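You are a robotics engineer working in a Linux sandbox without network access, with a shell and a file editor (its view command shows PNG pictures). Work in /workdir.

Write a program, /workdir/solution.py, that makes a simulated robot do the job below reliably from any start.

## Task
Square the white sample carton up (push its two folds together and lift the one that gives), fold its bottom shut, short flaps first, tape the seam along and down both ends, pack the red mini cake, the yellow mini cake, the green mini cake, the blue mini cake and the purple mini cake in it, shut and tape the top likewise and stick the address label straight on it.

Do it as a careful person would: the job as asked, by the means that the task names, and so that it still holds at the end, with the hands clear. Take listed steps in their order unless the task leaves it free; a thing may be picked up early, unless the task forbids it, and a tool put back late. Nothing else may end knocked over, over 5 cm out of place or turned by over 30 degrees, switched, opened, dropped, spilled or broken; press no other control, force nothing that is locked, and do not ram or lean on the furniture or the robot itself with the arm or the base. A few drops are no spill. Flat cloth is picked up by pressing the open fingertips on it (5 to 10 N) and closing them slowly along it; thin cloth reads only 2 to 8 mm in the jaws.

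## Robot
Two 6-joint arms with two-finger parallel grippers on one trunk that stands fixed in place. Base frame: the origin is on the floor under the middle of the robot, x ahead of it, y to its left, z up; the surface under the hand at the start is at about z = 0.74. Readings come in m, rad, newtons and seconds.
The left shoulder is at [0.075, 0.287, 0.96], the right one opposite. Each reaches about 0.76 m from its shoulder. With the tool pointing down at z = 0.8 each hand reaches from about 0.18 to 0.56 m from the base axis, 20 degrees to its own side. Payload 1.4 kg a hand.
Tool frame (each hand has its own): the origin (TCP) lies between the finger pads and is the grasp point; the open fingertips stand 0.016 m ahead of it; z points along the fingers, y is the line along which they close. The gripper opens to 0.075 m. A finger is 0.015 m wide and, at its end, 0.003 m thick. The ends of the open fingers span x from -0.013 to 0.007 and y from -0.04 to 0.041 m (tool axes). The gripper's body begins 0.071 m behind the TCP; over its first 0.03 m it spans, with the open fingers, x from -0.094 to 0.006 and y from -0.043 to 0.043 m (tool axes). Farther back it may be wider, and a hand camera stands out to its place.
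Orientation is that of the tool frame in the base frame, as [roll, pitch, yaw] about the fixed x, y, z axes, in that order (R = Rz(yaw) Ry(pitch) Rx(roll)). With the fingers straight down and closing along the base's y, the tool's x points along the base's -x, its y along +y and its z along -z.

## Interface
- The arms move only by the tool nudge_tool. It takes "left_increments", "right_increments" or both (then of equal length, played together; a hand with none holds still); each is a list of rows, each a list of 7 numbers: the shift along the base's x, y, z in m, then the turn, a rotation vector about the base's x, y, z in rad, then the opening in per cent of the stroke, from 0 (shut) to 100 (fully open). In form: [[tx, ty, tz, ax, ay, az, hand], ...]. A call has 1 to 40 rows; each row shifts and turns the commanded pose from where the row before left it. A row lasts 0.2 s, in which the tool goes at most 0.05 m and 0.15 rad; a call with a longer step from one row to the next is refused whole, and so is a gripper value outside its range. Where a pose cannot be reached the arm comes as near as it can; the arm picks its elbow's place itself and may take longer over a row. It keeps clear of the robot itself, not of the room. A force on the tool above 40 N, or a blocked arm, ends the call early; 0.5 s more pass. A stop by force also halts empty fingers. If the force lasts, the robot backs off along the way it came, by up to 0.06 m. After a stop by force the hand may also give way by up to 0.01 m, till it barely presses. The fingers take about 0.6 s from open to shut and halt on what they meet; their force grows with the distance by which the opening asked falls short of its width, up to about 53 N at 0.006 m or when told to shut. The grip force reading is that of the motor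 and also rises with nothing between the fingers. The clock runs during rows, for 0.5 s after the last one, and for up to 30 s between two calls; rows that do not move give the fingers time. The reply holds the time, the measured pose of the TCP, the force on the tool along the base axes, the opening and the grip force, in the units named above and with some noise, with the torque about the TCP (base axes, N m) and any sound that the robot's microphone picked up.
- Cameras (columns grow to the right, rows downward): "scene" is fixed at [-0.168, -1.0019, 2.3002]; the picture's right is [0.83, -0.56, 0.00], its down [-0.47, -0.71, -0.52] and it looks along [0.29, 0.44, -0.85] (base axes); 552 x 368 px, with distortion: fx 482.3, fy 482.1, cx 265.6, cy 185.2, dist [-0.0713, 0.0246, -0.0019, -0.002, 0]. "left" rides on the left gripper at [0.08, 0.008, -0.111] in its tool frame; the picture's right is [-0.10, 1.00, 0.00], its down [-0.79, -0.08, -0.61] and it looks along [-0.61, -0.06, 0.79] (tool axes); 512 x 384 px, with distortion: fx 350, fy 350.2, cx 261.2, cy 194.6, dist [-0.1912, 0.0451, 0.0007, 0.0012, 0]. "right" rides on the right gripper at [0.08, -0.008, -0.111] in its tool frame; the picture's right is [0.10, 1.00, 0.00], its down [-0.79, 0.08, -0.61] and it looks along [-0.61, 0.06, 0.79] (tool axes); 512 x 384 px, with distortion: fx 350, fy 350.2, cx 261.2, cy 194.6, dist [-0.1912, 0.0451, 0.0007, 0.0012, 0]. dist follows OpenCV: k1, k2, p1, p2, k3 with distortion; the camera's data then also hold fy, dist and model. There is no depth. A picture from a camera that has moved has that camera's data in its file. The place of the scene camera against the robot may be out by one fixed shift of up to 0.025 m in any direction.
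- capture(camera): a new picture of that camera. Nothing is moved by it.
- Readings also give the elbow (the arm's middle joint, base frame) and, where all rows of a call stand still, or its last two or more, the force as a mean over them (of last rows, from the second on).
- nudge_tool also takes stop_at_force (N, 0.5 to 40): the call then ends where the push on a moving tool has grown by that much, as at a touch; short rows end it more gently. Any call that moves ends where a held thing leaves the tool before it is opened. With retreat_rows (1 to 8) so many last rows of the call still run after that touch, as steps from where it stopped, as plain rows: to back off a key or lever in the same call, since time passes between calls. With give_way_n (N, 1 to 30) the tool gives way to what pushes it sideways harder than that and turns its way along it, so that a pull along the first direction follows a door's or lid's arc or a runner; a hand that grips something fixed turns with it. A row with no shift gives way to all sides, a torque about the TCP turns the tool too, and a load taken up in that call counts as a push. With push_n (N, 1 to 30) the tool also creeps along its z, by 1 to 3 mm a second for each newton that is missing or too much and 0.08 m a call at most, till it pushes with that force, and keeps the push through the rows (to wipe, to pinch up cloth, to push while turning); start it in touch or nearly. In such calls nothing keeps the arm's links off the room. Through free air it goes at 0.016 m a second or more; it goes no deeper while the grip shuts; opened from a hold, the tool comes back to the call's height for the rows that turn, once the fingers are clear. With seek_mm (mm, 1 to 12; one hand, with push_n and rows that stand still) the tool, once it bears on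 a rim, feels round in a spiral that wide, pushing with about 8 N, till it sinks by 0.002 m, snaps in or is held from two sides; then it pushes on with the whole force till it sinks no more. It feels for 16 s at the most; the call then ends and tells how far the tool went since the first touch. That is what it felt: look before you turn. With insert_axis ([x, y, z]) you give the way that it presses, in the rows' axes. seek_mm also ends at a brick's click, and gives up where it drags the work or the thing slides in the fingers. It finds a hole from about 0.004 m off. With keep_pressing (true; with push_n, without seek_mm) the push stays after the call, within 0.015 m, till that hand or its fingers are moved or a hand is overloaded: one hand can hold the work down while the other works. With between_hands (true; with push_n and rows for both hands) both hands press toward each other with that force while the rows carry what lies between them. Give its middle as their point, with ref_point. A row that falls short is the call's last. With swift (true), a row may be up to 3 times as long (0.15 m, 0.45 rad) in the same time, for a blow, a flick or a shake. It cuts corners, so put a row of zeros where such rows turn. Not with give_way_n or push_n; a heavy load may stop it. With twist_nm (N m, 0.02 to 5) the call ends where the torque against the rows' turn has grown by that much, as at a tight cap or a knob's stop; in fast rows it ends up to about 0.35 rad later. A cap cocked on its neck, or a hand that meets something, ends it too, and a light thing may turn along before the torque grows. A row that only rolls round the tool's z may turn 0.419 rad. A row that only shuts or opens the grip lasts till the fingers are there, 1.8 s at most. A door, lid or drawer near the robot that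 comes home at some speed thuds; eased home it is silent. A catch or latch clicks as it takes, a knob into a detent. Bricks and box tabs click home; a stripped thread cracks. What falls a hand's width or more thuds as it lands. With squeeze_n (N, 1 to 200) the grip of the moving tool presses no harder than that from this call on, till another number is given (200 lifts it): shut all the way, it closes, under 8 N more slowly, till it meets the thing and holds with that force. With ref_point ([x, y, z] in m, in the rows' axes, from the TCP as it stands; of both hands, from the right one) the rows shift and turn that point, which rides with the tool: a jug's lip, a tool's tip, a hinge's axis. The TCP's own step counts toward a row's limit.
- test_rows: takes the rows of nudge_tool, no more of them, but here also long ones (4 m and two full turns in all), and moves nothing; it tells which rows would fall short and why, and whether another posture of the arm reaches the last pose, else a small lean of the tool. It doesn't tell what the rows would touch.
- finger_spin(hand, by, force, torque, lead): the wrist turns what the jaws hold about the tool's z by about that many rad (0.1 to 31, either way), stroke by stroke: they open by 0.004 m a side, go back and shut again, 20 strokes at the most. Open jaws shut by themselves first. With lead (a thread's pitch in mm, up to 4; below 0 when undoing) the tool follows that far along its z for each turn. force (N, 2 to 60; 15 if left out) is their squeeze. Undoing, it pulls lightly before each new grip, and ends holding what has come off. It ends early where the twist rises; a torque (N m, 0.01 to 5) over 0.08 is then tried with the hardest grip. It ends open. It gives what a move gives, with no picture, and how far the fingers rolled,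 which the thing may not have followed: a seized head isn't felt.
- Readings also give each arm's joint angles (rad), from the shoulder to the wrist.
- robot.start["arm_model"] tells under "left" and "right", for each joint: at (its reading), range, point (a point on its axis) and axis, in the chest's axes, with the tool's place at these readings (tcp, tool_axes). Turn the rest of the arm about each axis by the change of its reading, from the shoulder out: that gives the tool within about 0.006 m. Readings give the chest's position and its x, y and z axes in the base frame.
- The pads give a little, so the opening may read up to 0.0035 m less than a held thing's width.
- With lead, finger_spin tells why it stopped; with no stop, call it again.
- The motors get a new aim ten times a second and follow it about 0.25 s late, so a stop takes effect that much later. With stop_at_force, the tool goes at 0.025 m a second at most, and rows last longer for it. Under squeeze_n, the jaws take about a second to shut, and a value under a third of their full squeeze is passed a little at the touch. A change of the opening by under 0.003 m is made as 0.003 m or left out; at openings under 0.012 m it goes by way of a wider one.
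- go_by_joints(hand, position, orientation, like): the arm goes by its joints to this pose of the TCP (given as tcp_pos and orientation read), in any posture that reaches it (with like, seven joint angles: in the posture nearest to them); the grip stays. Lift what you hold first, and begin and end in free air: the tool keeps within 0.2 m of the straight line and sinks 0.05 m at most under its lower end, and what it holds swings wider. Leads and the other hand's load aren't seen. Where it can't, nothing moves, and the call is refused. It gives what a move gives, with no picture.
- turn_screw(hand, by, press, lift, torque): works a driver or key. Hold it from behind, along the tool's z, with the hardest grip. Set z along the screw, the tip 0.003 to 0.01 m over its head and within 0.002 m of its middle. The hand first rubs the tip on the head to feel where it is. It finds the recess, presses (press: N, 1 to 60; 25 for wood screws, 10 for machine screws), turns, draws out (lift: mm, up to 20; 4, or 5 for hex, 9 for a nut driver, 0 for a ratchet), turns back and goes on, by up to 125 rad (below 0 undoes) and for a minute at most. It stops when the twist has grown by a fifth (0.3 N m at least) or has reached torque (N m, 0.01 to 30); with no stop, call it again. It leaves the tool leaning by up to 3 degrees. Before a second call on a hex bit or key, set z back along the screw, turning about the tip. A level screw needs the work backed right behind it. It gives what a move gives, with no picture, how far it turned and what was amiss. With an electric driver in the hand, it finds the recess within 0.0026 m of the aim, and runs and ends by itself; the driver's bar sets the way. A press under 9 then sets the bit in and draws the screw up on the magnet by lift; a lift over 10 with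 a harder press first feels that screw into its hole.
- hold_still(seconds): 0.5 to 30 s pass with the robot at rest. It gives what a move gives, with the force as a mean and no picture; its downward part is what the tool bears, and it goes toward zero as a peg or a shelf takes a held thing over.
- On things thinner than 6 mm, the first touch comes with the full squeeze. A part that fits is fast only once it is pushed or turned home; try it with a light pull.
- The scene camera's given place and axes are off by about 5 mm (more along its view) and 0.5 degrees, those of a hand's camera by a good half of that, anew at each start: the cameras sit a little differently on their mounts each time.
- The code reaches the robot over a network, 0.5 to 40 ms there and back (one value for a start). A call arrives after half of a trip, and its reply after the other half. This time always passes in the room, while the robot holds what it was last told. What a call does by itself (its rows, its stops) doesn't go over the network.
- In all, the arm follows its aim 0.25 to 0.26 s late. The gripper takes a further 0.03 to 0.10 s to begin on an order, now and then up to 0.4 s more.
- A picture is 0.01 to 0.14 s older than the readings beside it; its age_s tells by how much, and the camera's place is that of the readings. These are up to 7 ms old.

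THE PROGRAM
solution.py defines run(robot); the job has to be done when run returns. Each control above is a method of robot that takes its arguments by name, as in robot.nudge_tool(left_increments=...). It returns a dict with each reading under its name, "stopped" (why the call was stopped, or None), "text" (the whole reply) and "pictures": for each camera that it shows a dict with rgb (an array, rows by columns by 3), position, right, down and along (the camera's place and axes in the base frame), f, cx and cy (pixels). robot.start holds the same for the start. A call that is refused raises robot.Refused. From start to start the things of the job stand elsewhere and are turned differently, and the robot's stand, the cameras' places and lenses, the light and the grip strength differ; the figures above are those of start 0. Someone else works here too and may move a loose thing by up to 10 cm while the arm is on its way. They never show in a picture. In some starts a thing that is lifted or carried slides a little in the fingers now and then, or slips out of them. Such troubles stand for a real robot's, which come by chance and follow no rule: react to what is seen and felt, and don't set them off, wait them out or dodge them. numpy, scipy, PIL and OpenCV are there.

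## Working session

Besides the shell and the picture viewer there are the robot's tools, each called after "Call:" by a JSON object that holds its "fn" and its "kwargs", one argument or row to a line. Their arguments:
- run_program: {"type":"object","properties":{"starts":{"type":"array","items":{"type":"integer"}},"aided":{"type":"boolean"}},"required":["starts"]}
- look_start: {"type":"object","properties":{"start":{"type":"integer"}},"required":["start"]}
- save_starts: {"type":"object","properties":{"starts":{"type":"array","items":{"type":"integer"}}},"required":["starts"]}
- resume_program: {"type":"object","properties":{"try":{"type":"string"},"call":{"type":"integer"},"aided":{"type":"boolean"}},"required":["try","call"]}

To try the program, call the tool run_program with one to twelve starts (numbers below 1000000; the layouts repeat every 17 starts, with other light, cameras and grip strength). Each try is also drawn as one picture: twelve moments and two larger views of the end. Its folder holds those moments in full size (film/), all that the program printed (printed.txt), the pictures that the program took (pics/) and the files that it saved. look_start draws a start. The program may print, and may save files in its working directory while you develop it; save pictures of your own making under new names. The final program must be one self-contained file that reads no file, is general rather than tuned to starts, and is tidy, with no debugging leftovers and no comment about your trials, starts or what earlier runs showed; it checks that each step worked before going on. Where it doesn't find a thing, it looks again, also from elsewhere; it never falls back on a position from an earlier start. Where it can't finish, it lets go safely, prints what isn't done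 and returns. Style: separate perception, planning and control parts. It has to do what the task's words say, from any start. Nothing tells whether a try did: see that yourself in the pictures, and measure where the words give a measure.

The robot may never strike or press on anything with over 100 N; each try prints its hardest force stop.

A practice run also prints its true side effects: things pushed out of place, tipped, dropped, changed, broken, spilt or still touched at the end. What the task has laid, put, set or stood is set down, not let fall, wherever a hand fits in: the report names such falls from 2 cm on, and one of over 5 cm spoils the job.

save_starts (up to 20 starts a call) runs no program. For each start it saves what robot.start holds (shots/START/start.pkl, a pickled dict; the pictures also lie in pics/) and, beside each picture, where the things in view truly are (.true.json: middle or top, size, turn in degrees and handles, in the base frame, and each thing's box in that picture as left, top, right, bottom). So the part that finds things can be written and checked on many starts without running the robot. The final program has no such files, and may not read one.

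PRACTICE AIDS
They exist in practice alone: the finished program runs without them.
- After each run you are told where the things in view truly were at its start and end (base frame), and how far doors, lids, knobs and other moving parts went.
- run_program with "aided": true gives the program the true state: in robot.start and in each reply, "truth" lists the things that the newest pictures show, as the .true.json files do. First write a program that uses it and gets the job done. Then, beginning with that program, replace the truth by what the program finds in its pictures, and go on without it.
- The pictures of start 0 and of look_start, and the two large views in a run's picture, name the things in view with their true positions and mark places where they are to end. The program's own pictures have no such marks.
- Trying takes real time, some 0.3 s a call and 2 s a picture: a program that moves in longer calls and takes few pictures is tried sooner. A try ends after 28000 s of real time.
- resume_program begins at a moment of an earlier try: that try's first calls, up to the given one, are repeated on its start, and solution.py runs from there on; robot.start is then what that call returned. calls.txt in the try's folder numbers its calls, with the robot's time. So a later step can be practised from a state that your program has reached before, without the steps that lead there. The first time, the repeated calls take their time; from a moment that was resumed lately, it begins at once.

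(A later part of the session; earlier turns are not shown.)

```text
truly, at the start (base frame, m): white sample carton middle [0.352, -0.234, 0.742], turned -110.0 degrees; mini cake middle [0.302, 0.277, 0.76], turned -38.0 degrees; white sample carton inside top [0.311, -0.218, 0.828], turned -110.0 degrees; mini cake middle [0.262, 0.041, 0.76], turned -45.0 degrees; mini cake middle [0.376, -0.052, 0.76], turned 84.0 degrees; mini cake middle [0.437, 0.163, 0.76], turned -39.0 degrees; mini cake middle [0.333, 0.132, 0.76], turned -127.0 degrees; address label middle [0.555, -0.042, 0.815], turned -113.0 degrees; white sample carton left wall middle [0.365, -0.201, 0.749], turned to 2.0 degrees (shut 90.0, open 0.0); white sample carton left bottom flap middle [0.28, -0.17, 0.749], turned to 0.0 degrees (shut 90.0, open 0.0); white sample carton front bottom flap middle [0.264, -0.201, 0.742], turned to 0.0 degrees (shut 90.0, open 0.0); white sample carton left top flap middle [0.449, -0.232, 0.749], turned to 0.0 degrees (shut 90.0, open 0.0); white sample carton front top flap middle [0.44, -0.267, 0.742], turned to 0.0 degrees (shut 90.0, open 0.0); white sample carton back wall middle [0.293, -0.393, 0.752], turned to 178.0 degrees (shut 90.0, open 0.0); white sample carton back bottom flap middle [0.205, -0.36, 0.752], turned to 0.0 degrees (shut 90.0, open 0.0); white sample carton back top flap middle [0.381, -0.426, 0.752], turned to 0.0 degrees (shut 90.0, open 0.0)
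truly, at the end (base frame, m): white sample carton middle [0.516, -0.178, 0.792], turned -59.0 degrees; white sample carton inside top [0.442, -0.222, 0.748], turned -59.0 degrees; mini cake middle [0.437, 0.163, 0.76], turned -39.0 degrees; address label middle [0.555, -0.042, 0.815], turned -113.0 degrees; white sample carton back top flap middle [0.35, -0.279, 0.881], turned to -28.8 degrees (shut 90.0, open 0.0); white sample carton right top flap middle [0.505, -0.327, 0.882], turned to -0.0 degrees (shut 90.0, open 0.0); white sample carton back wall middle [0.368, -0.268, 0.792], turned to 90.5 degrees (shut 90.0, open 0.0); red tape gun middle [0.398, -0.65, 0.769], turned 2.0 degrees; white sample carton right wall middle [0.505, -0.327, 0.792], turned to 89.5 degrees (shut 90.0, open 0.0); white sample carton left top flap middle [0.379, -0.119, 0.882], turned to 0.0 degrees (shut 90.0, open 0.0); white sample carton back bottom flap middle [0.405, -0.246, 0.742], turned to 90.2 degrees (shut 90.0, open 0.0)
truly, parts that move: white sample carton left wall turns from 90 (shut) to 0 (open) degrees: 2 at the start, 2 to 135 on the way, 89.5 at the end; white sample carton left bottom flap turns from 90 (shut) to 0 (open) degrees: 0 at the start, -2.6 to 101.4 on the way, 89.9 at the end; white sample carton front bottom flap turns from 90 (shut) to 0 (open) degrees: 0 at the start, -53.2 to 90.3 on the way, 90.2 at the end; white sample carton left top flap turns from 90 (shut) to 0 (open) degrees: 0 at the start, 0 to 0 on the way, 0 at the end; white sample carton front top flap turns from 90 (shut) to 0 (open) degrees: 0 at the start, -51.9 to 11.5 on the way, -27.7 at the end; white sample carton back wall turns from 90 (shut) to 0 (open) degrees: 178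 at the start, 45 to 178 on the way, 90.5 at the end; white sample carton back bottom flap turns from 90 (shut) to 0 (open) degrees: 0 at the start, -42.5 to 90.3 on the way, 90.2 at the end; white sample carton back top flap turns from 90 (shut) to 0 (open) degrees: 0 at the start, -53.6 to 4 on the way, -28.8 at the end
Trouble: the red cake has tipped over.
Trouble: the red cake has tipped over.
Trouble: the red cake has tipped over.
Trouble: the red cake has tipped over.
Trouble: the red cake has tipped over.
Trouble: the red cake has tipped over.
Not done: pack the red cake; pack the yellow cake; pack the green cake; pack the blue cake; pack the purple cake; shut and tape the top; stick the label on.

start 5033: the program ran to its end; ended at 1436 s after 802 calls; force stops 0; side effects: none; picture: runs/121_start5033/film.png
truly, at the start (base frame, m): white sample carton middle [0.523, -0.15, 0.742], turned -87.0 degrees; mini cake middle [0.572, 0.283, 0.76], turned 4.0 degrees; white sample carton inside top [0.479, -0.153, 0.828], turned -87.0 degrees; mini cake middle [0.436, 0.159, 0.76], turned -23.0 degrees; mini cake middle [0.446, 0.062, 0.76], turned -95.0 degrees; mini cake middle [0.595, 0.198, 0.76], turned -27.0 degrees; mini cake middle [0.588, 0.034, 0.76], turned -5.0 degrees; address label middle [0.712, 0.004, 0.815], turned -69.0 degrees; white sample carton left bottom flap middle [0.431, -0.12, 0.749], turned to 0.0 degrees (shut 90.0, open 0.0); white sample carton front bottom flap middle [0.429, -0.156, 0.742], turned to 0.0 degrees (shut 90.0, open 0.0); white sample carton left wall middle [0.521, -0.115, 0.749], turned to 2.0 degrees (shut 90.0, open 0.0); white sample carton back bottom flap middle [0.439, -0.325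, 0.752], turned to 0.0 degrees (shut 90.0, open 0.0); white sample carton right bottom flap middle [0.445, -0.36, 0.745], turned to -0.0 degrees (shut 90.0, open 0.0); white sample carton left top flap middle [0.611, -0.11, 0.749], turned to 0.0 degrees (shut 90.0, open 0.0); white sample carton back wall middle [0.532, -0.32, 0.752], turned to 178.0 degrees (shut 90.0, open 0.0); white sample carton front top flap middle [0.617, -0.145, 0.742], turned to 0.0 degrees (shut 90.0, open 0.0)
truly, at the end (base frame, m): white sample carton middle [0.52, -0.168, 0.792], turned -53.0 degrees; address label middle [0.439, -0.209, 0.845], turned -141.0 degrees; white sample carton back top flap middle [0.416, -0.247, 0.843], turned to 90.2 degrees (shut 90.0, open 0.0); white sample carton back wall middle [0.382, -0.273, 0.792], turned to 90.1 degrees (shut 90.0, open 0.0); white sample carton right top flap middle [0.499, -0.283, 0.839], turned to 90.0 degrees (shut 90.0, open 0.0); white sample carton left top flap middle [0.403, -0.158, 0.839], turned to 89.9 degrees (shut 90.0, open 0.0); white sample carton right wall middle [0.525, -0.317, 0.792], turned to 89.9 degrees (shut 90.0, open 0.0); white sample carton front top flap middle [0.486, -0.194, 0.843], turned to 90.1 degrees (shut 90.0, open 0.0)
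truly, parts that move: white sample carton left bottom flap turns from 90 (shut) to 0 (open) degrees: 0 at the start, 0 to 102.6 on the way, 89.7 at the end; white sample carton front bottom flap turns from 90 (shut) to 0 (open) degrees: 0 at the start, -53.6 to 90.3 on the way, 90 at the end; white sample carton left wall turns from 90 (shut) to 0 (open) degrees: 2 at the start, 2 to 135 on the way, 89.9 at the end; white sample carton back bottom flap turns from 90 (shut) to 0 (open) degrees: 0 at the start, -52.2 to 90.3 on the way, 90 at the end; white sample carton right bottom flap turns from 90 (shut) to 0 (open) degrees: -0 at the start, -1.1 to 150.4 on the way, 89.7 at the end; white sample carton left top flap turns from 90 (shut) to 0 (open) degrees: 0 at the start, 0 to 102.9 on the way, 89.9 at the end; white sample carton back wall turns from 90 (shut) to 0 (open) degrees: 178 at the start, 45 to 178 on the way, 90.1 at the end; white sample carton front top flap turns from 90 (shut) to 0 (open) degrees: 0 at the start, -43.3 to 90.3 on the way, 90.1 at the end
The carton is packed, taped and labelled.

start 5034: the program ran to its end; ended at 1335 s after 753 calls; force stops 0; side effects: none; picture: runs/121_start5034/film.png
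truly, at the start (base frame, m): white sample carton middle [0.429, -0.158, 0.742], turned -62.0 degrees; mini cake middle [0.357, 0.211, 0.76], turned 75.0 degrees; white sample carton inside top [0.389, -0.179, 0.828], turned -62.0 degrees; mini cake middle [0.449, 0.257, 0.76], turned 110.0 degrees; mini cake middle [0.302, 0.042, 0.76], turned 172.0 degrees; mini cake middle [0.493, 0.066, 0.76], turned 116.0 degrees; mini cake middle [0.385, 0.06, 0.76], turned -89.0 degrees; address label middle [0.599, 0.064, 0.815], turned -105.0 degrees; white sample carton left bottom flap middle [0.333, -0.169, 0.749], turned to 0.0 degrees (shut 90.0, open 0.0); white sample carton front bottom flap middle [0.346, -0.202, 0.742], turned to 0.0 degrees (shut 90.0, open 0.0); white sample carton left wall middle [0.412, -0.127, 0.749], turned to 2.0 degrees (shut 90.0, open 0.0); white sample carton left top flap middle [0.492, -0.085, 0.749], turned to 0.0 degrees (shut 90.0, open 0.0); white sample carton back bottom flap middle [0.425, -0.352, 0.752], turned to 0.0 degrees (shut 90.0, open 0.0); white sample carton front top flap middle [0.512, -0.114, 0.742], turned to 0.0 degrees (shut 90.0, open 0.0); white sample carton back wall middle [0.508, -0.308, 0.752], turned to 178.0 degrees (shut 90.0, open 0.0); white sample carton back top flap middle [0.591, -0.264, 0.752], turned to 0.0 degrees (shut 90.0, open 0.0)
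truly, at the end (base frame, m): white sample carton middle [0.512, -0.171, 0.792], turned -53.0 degrees; address label middle [0.432, -0.209, 0.845], turned -141.0 degrees; white sample carton back top flap middle [0.407, -0.249, 0.843], turned to 90.2 degrees (shut 90.0, open 0.0); white sample carton back wall middle [0.373, -0.275, 0.792], turned to 90.2 degrees (shut 90.0, open 0.0); white sample carton right top flap middle [0.489, -0.286, 0.839], turned to 90.0 degrees (shut 90.0, open 0.0); white sample carton left top flap middle [0.395, -0.16, 0.839], turned to 90.0 degrees (shut 90.0, open 0.0); white sample carton right wall middle [0.515, -0.32, 0.792], turned to 89.8 degrees (shut 90.0, open 0.0); white sample carton front top flap middle [0.477, -0.196, 0.843], turned to 90.2 degrees (shut 90.0, open 0.0)
truly, parts that move: white sample carton left bottom flap turns from 90 (shut) to 0 (open) degrees: 0 at the start, 0 to 104.4 on the way, 89.7 at the end; white sample carton front bottom flap turns from 90 (shut) to 0 (open) degrees: 0 at the start, -53.5 to 90.3 on the way, 90 at the end; white sample carton left wall turns from 90 (shut) to 0 (open) degrees: 2 at the start, 2 to 135 on the way, 89.8 at the end; white sample carton left top flap turns from 90 (shut) to 0 (open) degrees: 0 at the start, -0.6 to 102.8 on the way, 90 at the end; white sample carton back bottom flap turns from 90 (shut) to 0 (open) degrees: 0 at the start, -42.9 to 90.3 on the way, 90 at the end; white sample carton front top flap turns from 90 (shut) to 0 (open) degrees: 0 at the start, -52.4 to 90.3 on the way, 90.2 at the end; white sample carton back wall turns from 90 (shut) to 0 (open) degrees: 178 at the start, 45 to 178 on the way, 90.2 at the end; white sample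 carton back top flap turns from 90 (shut) to 0 (open) degrees: 0 at the start, -52.6 to 90.3 on the way, 90.2 at the end
The carton is packed, taped and labelled.

start 5035: the program ran to its end; ended at 1306 s after 715 calls; force stops 0; side effects: none; picture: runs/121_start5035/film.png
truly, at the start (base frame, m): white sample carton middle [0.372, -0.214, 0.742], turned -88.0 degrees; mini cake middle [0.294, 0.19, 0.76], turned 18.0 degrees; white sample carton inside top [0.327, -0.216, 0.828], turned -88.0 degrees; mini cake middle [0.327, 0.031, 0.76], turned -106.0 degrees; mini cake middle [0.42, -0.016, 0.76], turned -171.0 degrees; mini cake middle [0.541, -0.087, 0.76], turned 9.0 degrees; mini cake middle [0.376, 0.221, 0.76], turned -108.0 degrees; address label middle [0.537, 0.071, 0.815], turned -88.0 degrees; white sample carton left wall middle [0.37, -0.179, 0.749], turned to 2.0 degrees (shut 90.0, open 0.0); white sample carton left bottom flap middle [0.28, -0.183, 0.749], turned to 0.0 degrees (shut 90.0, open 0.0); white sample carton front bottom flap middle [0.278, -0.218, 0.742], turned to 0.0 degrees (shut 90.0, open 0.0); white sample carton left top flap middle [0.46, -0.175, 0.749], turned to 0.0 degrees (shut 90.0, open 0.0); white sample carton front top flap middle [0.465, -0.21, 0.742], turned to 0.0 degrees (shut 90.0, open 0.0); white sample carton back wall middle [0.379, -0.384, 0.752], turned to 178.0 degrees (shut 90.0, open 0.0); white sample carton back bottom flap middle [0.285, -0.388, 0.752], turned to 0.0 degrees (shut 90.0, open 0.0); white sample carton back top flap middle [0.473, -0.38, 0.752], turned to 0.0 degrees (shut 90.0, open 0.0)
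truly, at the end (base frame, m): white sample carton middle [0.512, -0.169, 0.792], turned -54.0 degrees; address label middle [0.433, -0.208, 0.845], turned -143.0 degrees; white sample carton back top flap middle [0.407, -0.246, 0.843], turned to 90.2 degrees (shut 90.0, open 0.0); white sample carton back wall middle [0.371, -0.271, 0.792], turned to 90.4 degrees (shut 90.0, open 0.0); white sample carton right top flap middle [0.487, -0.284, 0.839], turned to 89.9 degrees (shut 90.0, open 0.0); white sample carton left top flap middle [0.396, -0.156, 0.839], turned to 89.9 degrees (shut 90.0, open 0.0); white sample carton right wall middle [0.513, -0.319, 0.792], turned to 89.6 degrees (shut 90.0, open 0.0); red tape gun middle [0.456, -0.617, 0.769], turned 14.0 degrees; white sample carton front top flap middle [0.477, -0.194, 0.843], turned to 90.1 degrees (shut 90.0, open 0.0)
truly, parts that move: white sample carton left wall turns from 90 (shut) to 0 (open) degrees: 2 at the start, 2 to 134.6 on the way, 89.6 at the end; white sample carton left bottom flap turns from 90 (shut) to 0 (open) degrees: 0 at the start, 0 to 100.1 on the way, 89.7 at the end; white sample carton front bottom flap turns from 90 (shut) to 0 (open) degrees: 0 at the start, -52.7 to 90.3 on the way, 90 at the end; white sample carton left top flap turns from 90 (shut) to 0 (open) degrees: 0 at the start, -0.4 to 99.9 on the way, 89.9 at the end; white sample carton front top flap turns from 90 (shut) to 0 (open) degrees: 0 at the start, -52.5 to 90.3 on the way, 90.1 at the end; white sample carton back wall turns from 90 (shut) to 0 (open) degrees: 178 at the start, 45.4 to 178 on the way, 90.4 at the end; white sample carton back bottom flap turns from 90 (shut) to 0 (open) degrees: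 0 at the start, -42.8 to 90.3 on the way, 90 at the end; white sample carton back top flap turns from 90 (shut) to 0 (open) degrees: 0 at the start, -52.5 to 90.3 on the way, 90.2 at the end
The carton is packed, taped and labelled.

start 5036: the program ran to its end; ended at 1387 s after 761 calls; force stops 0; side effects: none; picture: runs/121_start5036/film.png
truly, at the start (base frame, m): white sample carton middle [0.49, -0.233, 0.742], turned -90.0 degrees; mini cake middle [0.442, 0.24, 0.76], turned 81.0 degrees; white sample carton inside top [0.446, -0.233, 0.828], turned -90.0 degrees; mini cake middle [0.579, 0.186, 0.76], turned -65.0 degrees; mini cake middle [0.355, -0.013, 0.76], turned 168.0 degrees; mini cake middle [0.531, -0.04, 0.76], turned 149.0 degrees; mini cake middle [0.351, 0.26, 0.76], turned -73.0 degrees; address label middle [0.611, 0.07, 0.815], turned -92.0 degrees; white sample carton left bottom flap middle [0.4, -0.198, 0.749], turned to 0.0 degrees (shut 90.0, open 0.0); white sample carton front bottom flap middle [0.396, -0.233, 0.742], turned to 0.0 degrees (shut 90.0, open 0.0); white sample carton left wall middle [0.49, -0.198, 0.749], turned to 2.0 degrees (shut 90.0, open 0.0); white sample carton left top flap middle [0.58, -0.198, 0.749], turned to 0.0 degrees (shut 90.0, open 0.0); white sample carton back bottom flap middle [0.396, -0.403, 0.752], turned to 0.0 degrees (shut 90.0, open 0.0); white sample carton front top flap middle [0.584, -0.233, 0.742], turned to 0.0 degrees (shut 90.0, open 0.0); white sample carton back wall middle [0.49, -0.403, 0.752], turned to 178.0 degrees (shut 90.0, open 0.0); label feeder middle [0.637, 0.069, 0.777], turned -92.0 degrees
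truly, at the end (base frame, m): white sample carton middle [0.528, -0.161, 0.792], turned -53.0 degrees; address label middle [0.45, -0.206, 0.845], turned -141.0 degrees; white sample carton back top flap middle [0.424, -0.241, 0.843], turned to 90.2 degrees (shut 90.0, open 0.0); white sample carton back wall middle [0.39, -0.267, 0.792], turned to 90.0 degrees (shut 90.0, open 0.0); white sample carton right top flap middle [0.507, -0.277, 0.839], turned to 90.0 degrees (shut 90.0, open 0.0); white sample carton left top flap middle [0.411, -0.152, 0.839], turned to 90.0 degrees (shut 90.0, open 0.0); white sample carton right wall middle [0.533, -0.311, 0.792], turned to 90.0 degrees (shut 90.0, open 0.0); white sample carton front top flap middle [0.493, -0.188, 0.843], turned to 90.2 degrees (shut 90.0, open 0.0); red tape gun middle [0.474, -0.618, 0.769], turned 7.0 degrees
truly, parts that move: white sample carton left bottom flap turns from 90 (shut) to 0 (open) degrees: 0 at the start, 0 to 101.3 on the way, 89.7 at the end; white sample carton front bottom flap turns from 90 (shut) to 0 (open) degrees: 0 at the start, -53.3 to 90.3 on the way, 90 at the end; white sample carton left wall turns from 90 (shut) to 0 (open) degrees: 2 at the start, 2 to 133.9 on the way, 90 at the end; white sample carton left top flap turns from 90 (shut) to 0 (open) degrees: 0 at the start, -0.4 to 101.4 on the way, 90 at the end; white sample carton back bottom flap turns from 90 (shut) to 0 (open) degrees: 0 at the start, -41.9 to 90.3 on the way, 90 at the end; white sample carton front top flap turns from 90 (shut) to 0 (open) degrees: 0 at the start, -52.2 to 90.3 on the way, 90.2 at the end; white sample carton back wall turns from 90 (shut) to 0 (open) degrees: 178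 at the start, 46.1 to 178 on the way, 90 at the end; white sample carton back top flap turns from 90 (shut) to 0 (open) degrees: 0 at the start, -53.3 to 90.3 on the way, 90.2 at the end
The carton is packed, taped and labelled.

start 5037: the program ran to its end; ended at 1387 s after 785 calls; force stops 0; side effects: none; picture: runs/121_start5037/film.png
truly, at the start (base frame, m): mini cake middle [0.39, 0.066, 0.76], turned 1.0 degrees; white sample carton inside top [0.507, -0.232, 0.828], turned -110.0 degrees; mini cake middle [0.657, 0.17, 0.76], turned 126.0 degrees; mini cake middle [0.385, -0.093, 0.76], turned -87.0 degrees; mini cake middle [0.557, 0.041, 0.76], turned -45.0 degrees; mini cake middle [0.519, -0.05, 0.76], turned 107.0 degrees; address label middle [0.673, -0.009, 0.815], turned -82.0 degrees; white sample carton front bottom flap middle [0.46, -0.215, 0.742], turned to 0.0 degrees (shut 90.0, open 0.0); white sample carton left bottom flap middle [0.476, -0.183, 0.749], turned to 0.0 degrees (shut 90.0, open 0.0); white sample carton back bottom flap middle [0.403, -0.375, 0.752], turned to 0.0 degrees (shut 90.0, open 0.0); white sample carton right bottom flap middle [0.395, -0.41, 0.745], turned to -0.0 degrees (shut 90.0, open 0.0); white sample carton left wall middle [0.561, -0.214, 0.749], turned to 2.0 degrees (shut 90.0, open 0.0); white sample carton back wall middle [0.492, -0.407, 0.752], turned to 178.0 degrees (shut 90.0, open 0.0); white sample carton right wall middle [0.48, -0.44, 0.745], turned to 2.0 degrees (shut 90.0, open 0.0); white sample carton left top flap middle [0.645, -0.244, 0.749], turned to 0.0 degrees (shut 90.0, open 0.0); white sample carton front top flap middle [0.637, -0.278, 0.742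], turned to 0.0 degrees (shut 90.0, open 0.0)
truly, at the end (base frame, m): white sample carton middle [0.523, -0.174, 0.792], turned -55.0 degrees; address label middle [0.445, -0.204, 0.845], turned -142.0 degrees; white sample carton back top flap middle [0.415, -0.248, 0.843], turned to 90.2 degrees (shut 90.0, open 0.0); white sample carton back wall middle [0.379, -0.272, 0.792], turned to 90.0 degrees (shut 90.0, open 0.0); white sample carton right top flap middle [0.496, -0.288, 0.839], turned to 90.0 degrees (shut 90.0, open 0.0); white sample carton left top flap middle [0.406, -0.158, 0.839], turned to 90.0 degrees (shut 90.0, open 0.0); white sample carton right wall middle [0.52, -0.323, 0.792], turned to 90.0 degrees (shut 90.0, open 0.0); white sample carton front top flap middle [0.487, -0.198, 0.843], turned to 90.2 degrees (shut 90.0, open 0.0)
truly, parts that move: white sample carton front bottom flap turns from 90 (shut) to 0 (open) degrees: 0 at the start, -53.6 to 90.3 on the way, 90 at the end; white sample carton left bottom flap turns from 90 (shut) to 0 (open) degrees: 0 at the start, 0 to 102.5 on the way, 89.7 at the end; white sample carton back bottom flap turns from 90 (shut) to 0 (open) degrees: 0 at the start, -52.2 to 90.3 on the way, 90 at the end; white sample carton right bottom flap turns from 90 (shut) to 0 (open) degrees: -0 at the start, -0.5 to 150.4 on the way, 89.7 at the end; white sample carton left wall turns from 90 (shut) to 0 (open) degrees: 2 at the start, 2 to 134.8 on the way, 90 at the end; white sample carton back wall turns from 90 (shut) to 0 (open) degrees: 178 at the start, 45.2 to 178 on the way, 90 at the end; white sample carton right wall turns from 90 (shut) to 0 (open) degrees: 2 at the start, 2 to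 134.8 on the way, 90 at the end; white sample carton left top flap turns from 90 (shut) to 0 (open) degrees: 0 at the start, -0.1 to 101.5 on the way, 90 at the end
The carton is packed, taped and labelled.

start 5038: the program ran to its end; ended at 1330 s after 741 calls; force stops 0; side effects: none; picture: runs/121_start5038/film.png
truly, at the start (base frame, m): white sample carton middle [0.376, -0.136, 0.742], turned -96.0 degrees; mini cake middle [0.357, 0.289, 0.76], turned 117.0 degrees; white sample carton inside top [0.332, -0.131, 0.828], turned -96.0 degrees; mini cake middle [0.503, 0.012, 0.76], turned -90.0 degrees; mini cake middle [0.316, 0.186, 0.76], turned 63.0 degrees; mini cake middle [0.276, 0.281, 0.76], turned 81.0 degrees; mini cake middle [0.423, 0.139, 0.76], turned 176.0 degrees; address label middle [0.537, 0.115, 0.815], turned -96.0 degrees; white sample carton left bottom flap middle [0.29, -0.092, 0.749], turned to 0.0 degrees (shut 90.0, open 0.0); white sample carton front bottom flap middle [0.283, -0.126, 0.742], turned to 0.0 degrees (shut 90.0, open 0.0); white sample carton left wall middle [0.38, -0.101, 0.749], turned to 2.0 degrees (shut 90.0, open 0.0); white sample carton left top flap middle [0.469, -0.11, 0.749], turned to 0.0 degrees (shut 90.0, open 0.0); label feeder middle [0.563, 0.112, 0.777], turned -96.0 degrees; white sample carton front top flap middle [0.47, -0.145, 0.742], turned to 0.0 degrees (shut 90.0, open 0.0); white sample carton back bottom flap middle [0.266, -0.295, 0.752], turned to 0.0 degrees (shut 90.0, open 0.0); white sample carton back wall middle [0.36, -0.305, 0.752], turned to 178.0 degrees (shut 90.0, open 0.0)
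truly, at the end (base frame, m): white sample carton middle [0.515, -0.166, 0.792], turned -53.0 degrees; address label middle [0.437, -0.21, 0.845], turned -142.0 degrees; white sample carton back top flap middle [0.411, -0.245, 0.843], turned to 90.2 degrees (shut 90.0, open 0.0); red tape gun middle [0.364, -0.562, 0.769], turned 4.0 degrees; white sample carton back wall middle [0.376, -0.271, 0.792], turned to 90.0 degrees (shut 90.0, open 0.0); white sample carton right top flap middle [0.493, -0.281, 0.839], turned to 90.0 degrees (shut 90.0, open 0.0); white sample carton left top flap middle [0.398, -0.156, 0.839], turned to 90.0 degrees (shut 90.0, open 0.0); white sample carton right wall middle [0.519, -0.315, 0.792], turned to 90.0 degrees (shut 90.0, open 0.0); white sample carton front top flap middle [0.48, -0.192, 0.843], turned to 90.2 degrees (shut 90.0, open 0.0)
truly, parts that move: white sample carton left bottom flap turns from 90 (shut) to 0 (open) degrees: 0 at the start, -0.2 to 103.4 on the way, 89.7 at the end; white sample carton front bottom flap turns from 90 (shut) to 0 (open) degrees: 0 at the start, -53.3 to 90.3 on the way, 90 at the end; white sample carton left wall turns from 90 (shut) to 0 (open) degrees: 2 at the start, 2 to 135 on the way, 90 at the end; white sample carton left top flap turns from 90 (shut) to 0 (open) degrees: 0 at the start, -0.6 to 101.6 on the way, 90 at the end; white sample carton front top flap turns from 90 (shut) to 0 (open) degrees: 0 at the start, -52.5 to 90.3 on the way, 90.2 at the end; white sample carton back bottom flap turns from 90 (shut) to 0 (open) degrees: 0 at the start, -42.9 to 90.3 on the way, 90 at the end; white sample carton back wall turns from 90 (shut) to 0 (open) degrees: 178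 at the start, 45 to 178 on the way, 90 at the end; white sample carton right bottom flap turns from 90 (shut) to 0 (open) degrees: -0 at the start, -1.3 to 154 on the way, 89.7 at the end
The carton is packed, taped and labelled.

start 5039: the program ran to its end; ended at 1575 s after 948 calls; force stops 0; side effects: none; picture: runs/121_start5039/film.png
truly, at the start (base frame, m): mini cake middle [0.514, 0.272, 0.76], turned 101.0 degrees; white sample carton inside top [0.418, -0.198, 0.828], turned -88.0 degrees; mini cake middle [0.694, -0.135, 0.76], turned 163.0 degrees; mini cake middle [0.533, 0.008, 0.76], turned -174.0 degrees; mini cake middle [0.452, 0.108, 0.76], turned -46.0 degrees; mini cake middle [0.412, 0.203, 0.76], turned 156.0 degrees; address label middle [0.631, 0.082, 0.815], turned -91.0 degrees; white sample carton back bottom flap middle [0.373, -0.369, 0.752], turned to 0.0 degrees (shut 90.0, open 0.0); white sample carton back wall middle [0.467, -0.366, 0.752], turned to 178.0 degrees (shut 90.0, open 0.0); white sample carton front bottom flap middle [0.369, -0.199, 0.742], turned to 0.0 degrees (shut 90.0, open 0.0); white sample carton back top flap middle [0.561, -0.364, 0.752], turned to 0.0 degrees (shut 90.0, open 0.0); white sample carton left bottom flap middle [0.372, -0.164, 0.749], turned to 0.0 degrees (shut 90.0, open 0.0); red tape gun middle [0.593, -0.584, 0.769], turned 13.0 degrees; white sample carton left wall middle [0.462, -0.162, 0.749], turned to 2.0 degrees (shut 90.0, open 0.0)
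truly, at the end (base frame, m): white sample carton middle [0.519, -0.174, 0.792], turned -55.0 degrees; address label middle [0.564, 0.119, 0.74], turned -179.0 degrees; white sample carton back top flap middle [0.412, -0.248, 0.843], turned to 90.2 degrees (shut 90.0, open 0.0); white sample carton back wall middle [0.376, -0.272, 0.792], turned to 90.0 degrees (shut 90.0, open 0.0); white sample carton right top flap middle [0.492, -0.288, 0.839], turned to 90.0 degrees (shut 90.0, open 0.0); white sample carton left top flap middle [0.403, -0.158, 0.839], turned to 90.0 degrees (shut 90.0, open 0.0); white sample carton right wall middle [0.517, -0.323, 0.792], turned to 90.0 degrees (shut 90.0, open 0.0); white sample carton front top flap middle [0.483, -0.198, 0.843], turned to 90.3 degrees (shut 90.0, open 0.0)
truly, parts that move: white sample carton back bottom flap turns from 90 (shut) to 0 (open) degrees: 0 at the start, -43.1 to 90.3 on the way, 90 at the end; white sample carton back wall turns from 90 (shut) to 0 (open) degrees: 178 at the start, 45 to 178 on the way, 90 at the end; white sample carton front bottom flap turns from 90 (shut) to 0 (open) degrees: 0 at the start, -53.1 to 90.3 on the way, 90 at the end; white sample carton back top flap turns from 90 (shut) to 0 (open) degrees: 0 at the start, -52.9 to 90.3 on the way, 90.2 at the end; white sample carton left bottom flap turns from 90 (shut) to 0 (open) degrees: 0 at the start, 0 to 100.3 on the way, 89.7 at the end; white sample carton left wall turns from 90 (shut) to 0 (open) degrees: 2 at the start, 2 to 135 on the way, 90 at the end; white sample carton left top flap turns from 90 (shut) to 0 (open) degrees: 0 at the start, -0.1 to 101.5 on the way, 90 at the end; white sample carton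 front top flap turns from 90 (shut) to 0 (open) degrees: 0 at the start, -53 to 90.3 on the way, 90.3 at the end
Trouble: the label has stayed on the feeder.
Trouble: the label has stayed on the feeder.
Trouble: the label has stayed on the feeder.
Trouble: the label has stayed on the feeder.
Trouble: the label has stayed on the feeder.
Trouble: the label has stayed on the feeder.
Not done: stick the label on.

start 5040: the program ran to its end; ended at 1165 s after 653 calls; force stops 0; side effects: none; picture: runs/121_start5040/film.png
truly, at the start (base frame, m): white sample carton middle [0.396, -0.335, 0.742], turned -112.0 degrees; mini cake middle [0.322, 0.082, 0.76], turned -167.0 degrees; white sample carton inside top [0.355, -0.318, 0.828], turned -112.0 degrees; mini cake middle [0.431, 0.119, 0.76], turned -127.0 degrees; mini cake middle [0.339, -0.095, 0.76], turned -124.0 degrees; mini cake middle [0.41, 0.03, 0.76], turned -85.0 degrees; mini cake middle [0.506, -0.151, 0.76], turned 79.0 degrees; address label middle [0.577, 0.021, 0.815], turned -122.0 degrees; white sample carton left bottom flap middle [0.327, -0.268, 0.749], turned to 0.0 degrees (shut 90.0, open 0.0); white sample carton front bottom flap middle [0.31, -0.299, 0.742], turned to 0.0 degrees (shut 90.0, open 0.0); white sample carton left wall middle [0.41, -0.302, 0.749], turned to 2.0 degrees (shut 90.0, open 0.0); white sample carton left top flap middle [0.493, -0.336, 0.749], turned to 0.0 degrees (shut 90.0, open 0.0); white sample carton front top flap middle [0.483, -0.37, 0.742], turned to 0.0 degrees (shut 90.0, open 0.0); white sample carton back bottom flap middle [0.245, -0.456, 0.752], turned to 0.0 degrees (shut 90.0, open 0.0); white sample carton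 back wall middle [0.332, -0.492, 0.752], turned to 178.0 degrees (shut 90.0, open 0.0); white sample carton right bottom flap middle [0.235, -0.49, 0.745], turned to -0.0 degrees (shut 90.0, open 0.0)
truly, at the end (base frame, m): white sample carton middle [0.372, -0.272, 0.876], turned -54.0 degrees; mini cake middle [0.322, 0.082, 0.76], turned -167.0 degrees; white sample carton inside top [0.442, -0.22, 0.921], turned -54.0 degrees; mini cake middle [0.431, 0.119, 0.76], turned -127.0 degrees; mini cake middle [0.318, 0.001, 0.76], turned 86.0 degrees; mini cake middle [0.41, 0.03, 0.76], turned -85.0 degrees; mini cake middle [0.522, 0.126, 0.76], turned 109.0 degrees; white sample carton front bottom flap middle [0.4, -0.252, 0.954], turned to 51.5 degrees (shut 90.0, open 0.0); white sample carton right bottom flap middle [0.489, -0.284, 0.925], turned to 87.2 degrees (shut 90.0, open 0.0); white sample carton right wall middle [0.515, -0.319, 0.876], turned to 89.7 degrees (shut 90.0, open 0.0); white sample carton left bottom flap middle [0.396, -0.157, 0.925], turned to 87.6 degrees (shut 90.0, open 0.0); white sample carton front top flap middle [0.372, -0.272, 0.783], turned to -0.3 degrees (shut 90.0, open 0.0); white sample carton back bottom flap middle [0.487, -0.188, 0.957], turned to 46.4 degrees (shut 90.0, open 0.0); white sample carton left wall middle [0.37, -0.122, 0.876], turned to 89.7 degrees (shut 90.0, open 0.0); white sample carton right top flap middle [0.515, -0.319, 0.787], turned to -0.0 degrees (shut 90.0, open 0.0); white sample carton back wall middle [0.513, -0.169, 0.876], turned to 90.3 degrees (shut 90.0, open 0.0)
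truly, parts that move: white sample carton left bottom flap turns from 90 (shut) to 0 (open) degrees: 0 at the start, -0.3 to 102.3 on the way, 87.6 at the end; white sample carton front bottom flap turns from 90 (shut) to 0 (open) degrees: 0 at the start, -53.1 to 90.3 on the way, 51.5 at the end; white sample carton left wall turns from 90 (shut) to 0 (open) degrees: 2 at the start, 2 to 135 on the way, 89.7 at the end; white sample carton left top flap turns from 90 (shut) to 0 (open) degrees: 0 at the start, 0 to 0 on the way, 0 at the end; white sample carton front top flap turns from 90 (shut) to 0 (open) degrees: 0 at the start, -1.9 to 2.2 on the way, -0.3 at the end; white sample carton back bottom flap turns from 90 (shut) to 0 (open) degrees: 0 at the start, -43 to 90.3 on the way, 46.4 at the end; white sample carton back wall turns from 90 (shut) to 0 (open) degrees: 178 at the start, 45 to 178 on the way, 90.3 at the end; white sample carton right bottom flap turns from 90 (shut) to 0 (open) degrees: -0 at the start, -0 to 151.6 on the way, 87.2 at the end
Trouble: an arm was stopped on its way: stopped in row 19 (right hand): the held thing left the tool; the commanded pose is now the measured one.
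Trouble: the gun is not to be found.
Trouble: the gun is not to be found.
Trouble: the gun is not to be found.
Trouble: the gun is not to be found.
Trouble: the gun is not to be found.
Trouble: the gun is not to be found.
Trouble: the gun is not to be found.
Trouble: the gun is not to be found.
Not done: fold and tape its bottom; turn it over; pack the red cake; pack the yellow cake; pack the green cake; pack the blue cake; pack the purple cake; shut and tape the top; stick the label on; put the tape gun back.
```

```bash
cd /workdir; for s in 5032 5039 5040; do echo == $s; cat runs/121_start$s/printed.txt | tail -25; ls runs/121_start$s/pics | grep png | tail -30 | tr '\n' ' '; echo; done
```

```text
== 5032
Trouble: the red cake has tipped over.
Trouble: the red cake has tipped over.
Trouble: the red cake has tipped over.
Trouble: the red cake has tipped over.
Trouble: the red cake has tipped over.
Trouble: the red cake has tipped over.
Not done: pack the red cake; pack the yellow cake; pack the green cake; pack the blue cake; pack the purple cake; shut and tape the top; stick the label on.
385_left.png 386_right.png 390_right.png 404_left.png 405_right.png 409_left.png 412_left.png 435_right.png 449_left.png 450_right.png 453_left.png 456_left.png 480_right.png 495_left.png 496_right.png 499_left.png 502_left.png 527_right.png 541_left.png 542_right.png 546_left.png 549_left.png 571_right.png 586_left.png 587_right.png 590_left.png 593_left.png 618_right.png 632_left.png 633_right.png 
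== 5039
Trouble: the label has stayed on the feeder.
Trouble: the label has stayed on the feeder.
Trouble: the label has stayed on the feeder.
Trouble: the label has stayed on the feeder.
Trouble: the label has stayed on the feeder.
Trouble: the label has stayed on the feeder.
Not done: stick the label on.
840_left.png 841_right.png 844_left.png 845_right.png 849_left.png 860_left.png 874_left.png 875_right.png 878_left.png 879_right.png 883_left.png 894_left.png 909_left.png 910_right.png 913_left.png 914_right.png 918_left.png 930_left.png 944_left.png 945_right.png 948_left.png 949_right.png 953_left.png 966_left.png 980_left.png 981_right.png 984_right.png 987_right.png 993_right.png 996_right.png 
== 5040
Trouble: an arm was stopped on its way: stopped in row 19 (right hand): the held thing left the tool; the commanded pose is now the measured one.
Trouble: the gun is not to be found.
Trouble: the gun is not to be found.
Trouble: the gun is not to be found.
Trouble: the gun is not to be found.
Trouble: the gun is not to be found.
Trouble: the gun is not to be found.
Trouble: the gun is not to be found.
Trouble: the gun is not to be found.
Not done: fold and tape its bottom; turn it over; pack the red cake; pack the yellow cake; pack the green cake; pack the blue cake; pack the purple cake; shut and tape the top; stick the label on; put the tape gun back.
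567_left.png 571_right.png 575_left.png 579_right.png 584_left.png 588_right.png 592_left.png 596_right.png 609_left.png 610_right.png 615_left.png 619_right.png 623_left.png 627_right.png 631_left.png 635_right.png 639_left.png 644_right.png 657_left.png 658_right.png 662_left.png 666_right.png 670_left.png 674_right.png 679_left.png 683_right.png 687_left.png 691_right.png 704_left.png 705_right.png 
```

```bash
cd /workdir/dev; grep -n "^def \|^class \|    def " job.py worker.py finders.py | head -200; cat sheet.py
```

```text
job.py:13:class Job(Worker):
job.py:16:    def __init__(self, robot):
job.py:24:    def still_in_place(self, evidences):
job.py:28:    def drag(self, goal, spots, force=4):
job.py:30:        def pushing(hand, T, beyond):
job.py:53:    def drag_to_site(self, plan, spots, force=4):
job.py:61:    def make_room(self):
job.py:73:    def on_fold(self, flat, slack=0.022):
job.py:79:    def lead_fold(self, flat, *stages):
job.py:89:    def meet_groove(self, flat, height):
job.py:107:    def buckle(self, flat):
job.py:109:        def span():
job.py:126:    def meet_fold(self, flat, angle, opening=0.032):
job.py:138:    def lean_over(self, flat, seconds):
job.py:140:        def pressing(angle, force):
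job.py:152:    def leave_folds(self, flat):
job.py:158:    def square(self, tolerance=4 * DEG):
job.py:178:    def stand_up(self, foot):
job.py:194:    def lay_down(self):
job.py:208:    def upend(self):
job.py:216:    def turn_over(self):
job.py:225:    def spread(self):
job.py:243:    def fold(self, hand, pinch, roll, press, holding=None):
job.py:254:    def leave_flap(self, hand, steps):
job.py:257:    def fold_alone(self, hand, key, last, seconds):
job.py:267:    def crease(self, hand, key, last):
job.py:277:    def fold_right_flap(self):
job.py:286:    def fold_far_flap(self):
job.py:298:    def slide_to(self, site):
job.py:315:    def close(self):
job.py:334:    def sight_gun(self):
job.py:344:    def hold_long_flaps(self):
job.py:355:    def tape(self, grip):
job.py:361:        def step(x, z, raise_by, fx=0.0, fz=0.0):
job.py:365:        def roll(steps, lower=0.0, may_snap=False):
job.py:398:    def is_taped(self):
job.py:402:    def end_is_taped(self, hand):
job.py:413:    def is_packed(self, name):
job.py:418:    def fetch_cake(self, name, setting):
job.py:421:        def merits():
job.py:433:    def pack(self, name):
job.py:459:    def take_label(self):
job.py:480:    def lay_label(self, grip):
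job.py:500:    def is_labelled(self):
job.py:504:    def stick_label(self):
job.py:518:    def steps(self):
job.py:523:    def attempt(self, step, tries=6):
job.py:541:def run(robot):
worker.py:19:def confirm(condition, otherwise):
worker.py:24:class Worker:
worker.py:27:    def __init__(self, robot):
worker.py:37:    def carton(self):
worker.py:41:    def survey(self):
worker.py:59:    def look(self, hands, on_wood=None):
worker.py:64:    def view_from(self, hands, target, distance=0.42, sight=None):
worker.py:66:        def viewpoints(hands):
worker.py:78:    def look_for(self, name, thing):
worker.py:92:    def known(self, name):
worker.py:96:    def note_moved(self):
worker.py:102:    def still_there(self, name, hand, tolerance):
worker.py:110:    def see(self, name, hand, distance, sight=None):
worker.py:118:    def look_inside(self, x=0.0, y=0.05):
worker.py:122:    def see_fallen(self, name):
worker.py:133:    def see_carton(self, *guesses, hands=tuple(SIDE)):
worker.py:151:    def park(self, *hands):
worker.py:155:    def move(self, paths, **options):
worker.py:159:    def go(self, hand, *path, **options):
worker.py:162:    def arrive(self, hand, T, **options):
worker.py:166:    def reach_down(self, hand, above, *path, **options):
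worker.py:172:    def pinch(self, paths):
worker.py:182:    def withdraw(self, hand):
worker.py:191:    def recover(self):
worker.py:212:    def lift(self, hand, name, grip, height, speed):
worker.py:219:    def put_down(self, hand, T=None):
worker.py:233:    def pick_cake(self, hand, name, tilt):
worker.py:249:    def lift_cake(self, hand, name, grip, height):
worker.py:259:    def move_cake(self, name, zone, tilts=None):
worker.py:266:    def stand_cake(self, name, zone):
worker.py:282:    def check_seat(self, before, after, grip):
worker.py:286:    def take_gun(self, grip):
worker.py:287:        def handle():
worker.py:305:    def move_gun(self, places, liking, taping=False):
worker.py:311:    def stage_gun(self):
worker.py:318:    def return_gun(self):
worker.py:326:    def clear(self, zone):
finders.py:14:class Palette:
finders.py:17:    def __init__(self, views):
finders.py:23:        def like(colour, within=0.04):
finders.py:33:class Evidence:
finders.py:36:    def __init__(self, view, palette, spheres=None, on_wood=None):
finders.py:44:        def as_image(values):
finders.py:56:    def colour(self, name):
finders.py:71:    def shades(self, blur):
finders.py:78:    def colour_at(self, name, points):
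finders.py:82:    def edges_at(self, pieces, blur):
finders.py:93:class Outline:
finders.py:97:    def __init__(self, thing, eye, solids=None, count=26):
finders.py:117:    def agreement(self, evidence, moves, blur=None):
finders.py:119:        def after(points):
finders.py:128:def slides(about, xs, ys, angles):
finders.py:137:def around(reach, step):
finders.py:141:def agreement(thing, evidences, blur, moves=np.eye(4)[None]):
finders.py:146:def nudged(thing, evidences, step, blur):
finders.py:157:def rough_places(thing, evidences, reach, turn, count, eye=None, free=None):
finders.py:176:def likeness(thing, evidences, shown=0.6):
finders.py:184:def find(thing, evidences, reach=0.12, turn=35 * DEG, shown=0.6):
finders.py:193:def shows_knob(cake, evidence):
finders.py:200:def attitude_fit(cake, evidence):
finders.py:209:def find_cake(cake, evidences):
finders.py:225:def find_nose(nose, grip, evidences):
finders.py:234:def seam_offset(carton, evidences):
finders.py:240:def reshaped(carton, expected, evidences, reach, turn, step, blur):
finders.py:242:    def worth(variant):
finders.py:259:def find_carton(guesses, evidences):
finders.py:272:def find_border(evidences, T, reach, turn, half_length, inner, outer):
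finders.py:283:def showing(evidences, point):
finders.py:287:def has_left(thing, evidence):
finders.py:294:def edge_fit(thing, evidences):
finders.py:304:def find_moved(things, evidences):
finders.py:315:def stays(thing, evidences):
finders.py:320:def handle_outline(T, evidence):
finders.py:325:def is_free(bench, others, points):
finders.py:329:def find_anywhere(thing, evidences, bench, others):
finders.py:339:def spot_cake(cake, evidences, bench, others):
finders.py:347:def find_things(evidences):
finders.py:359:def share(colour, evidences, T, x_range, y_range):
finders.py:367:def holds(carton, colour, evidences):
finders.py:372:def shows_label(T, evidences):
finders.py:376:def taped_share(carton, evidences, first, last):
finders.py:381:def taped_depth(carton, evidences, side):
"""sheet.py DIR out cols scale name...: contact sheet of pictures"""
import sys,cv2,numpy as np,glob,os
d,out,cols,sc=sys.argv[1],sys.argv[2],int(sys.argv[3]),float(sys.argv[4])
fs=[f for n in sys.argv[5:] for f in sorted(glob.glob('/workdir/runs/%s/%s*.png'%(d,n if '/' in n else 'pics/'+n)))]
W,H=int(512*sc),int(384*sc); ims=[]
for f in fs:
    im=cv2.resize(cv2.imread(f),(W,H),interpolation=cv2.INTER_AREA); cv2.putText(im,os.path.basename(f)[:-4],(3,14),0,.5,(255,0,255),1); ims.append(im)
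ims+=[np.zeros((H,W,3),np.uint8)]*(-len(ims)%cols)
cv2.imwrite('/workdir/tmp/'+out,np.vstack([np.hstack(ims[k:k+cols]) for k in range(0,len(ims),cols)]))
```

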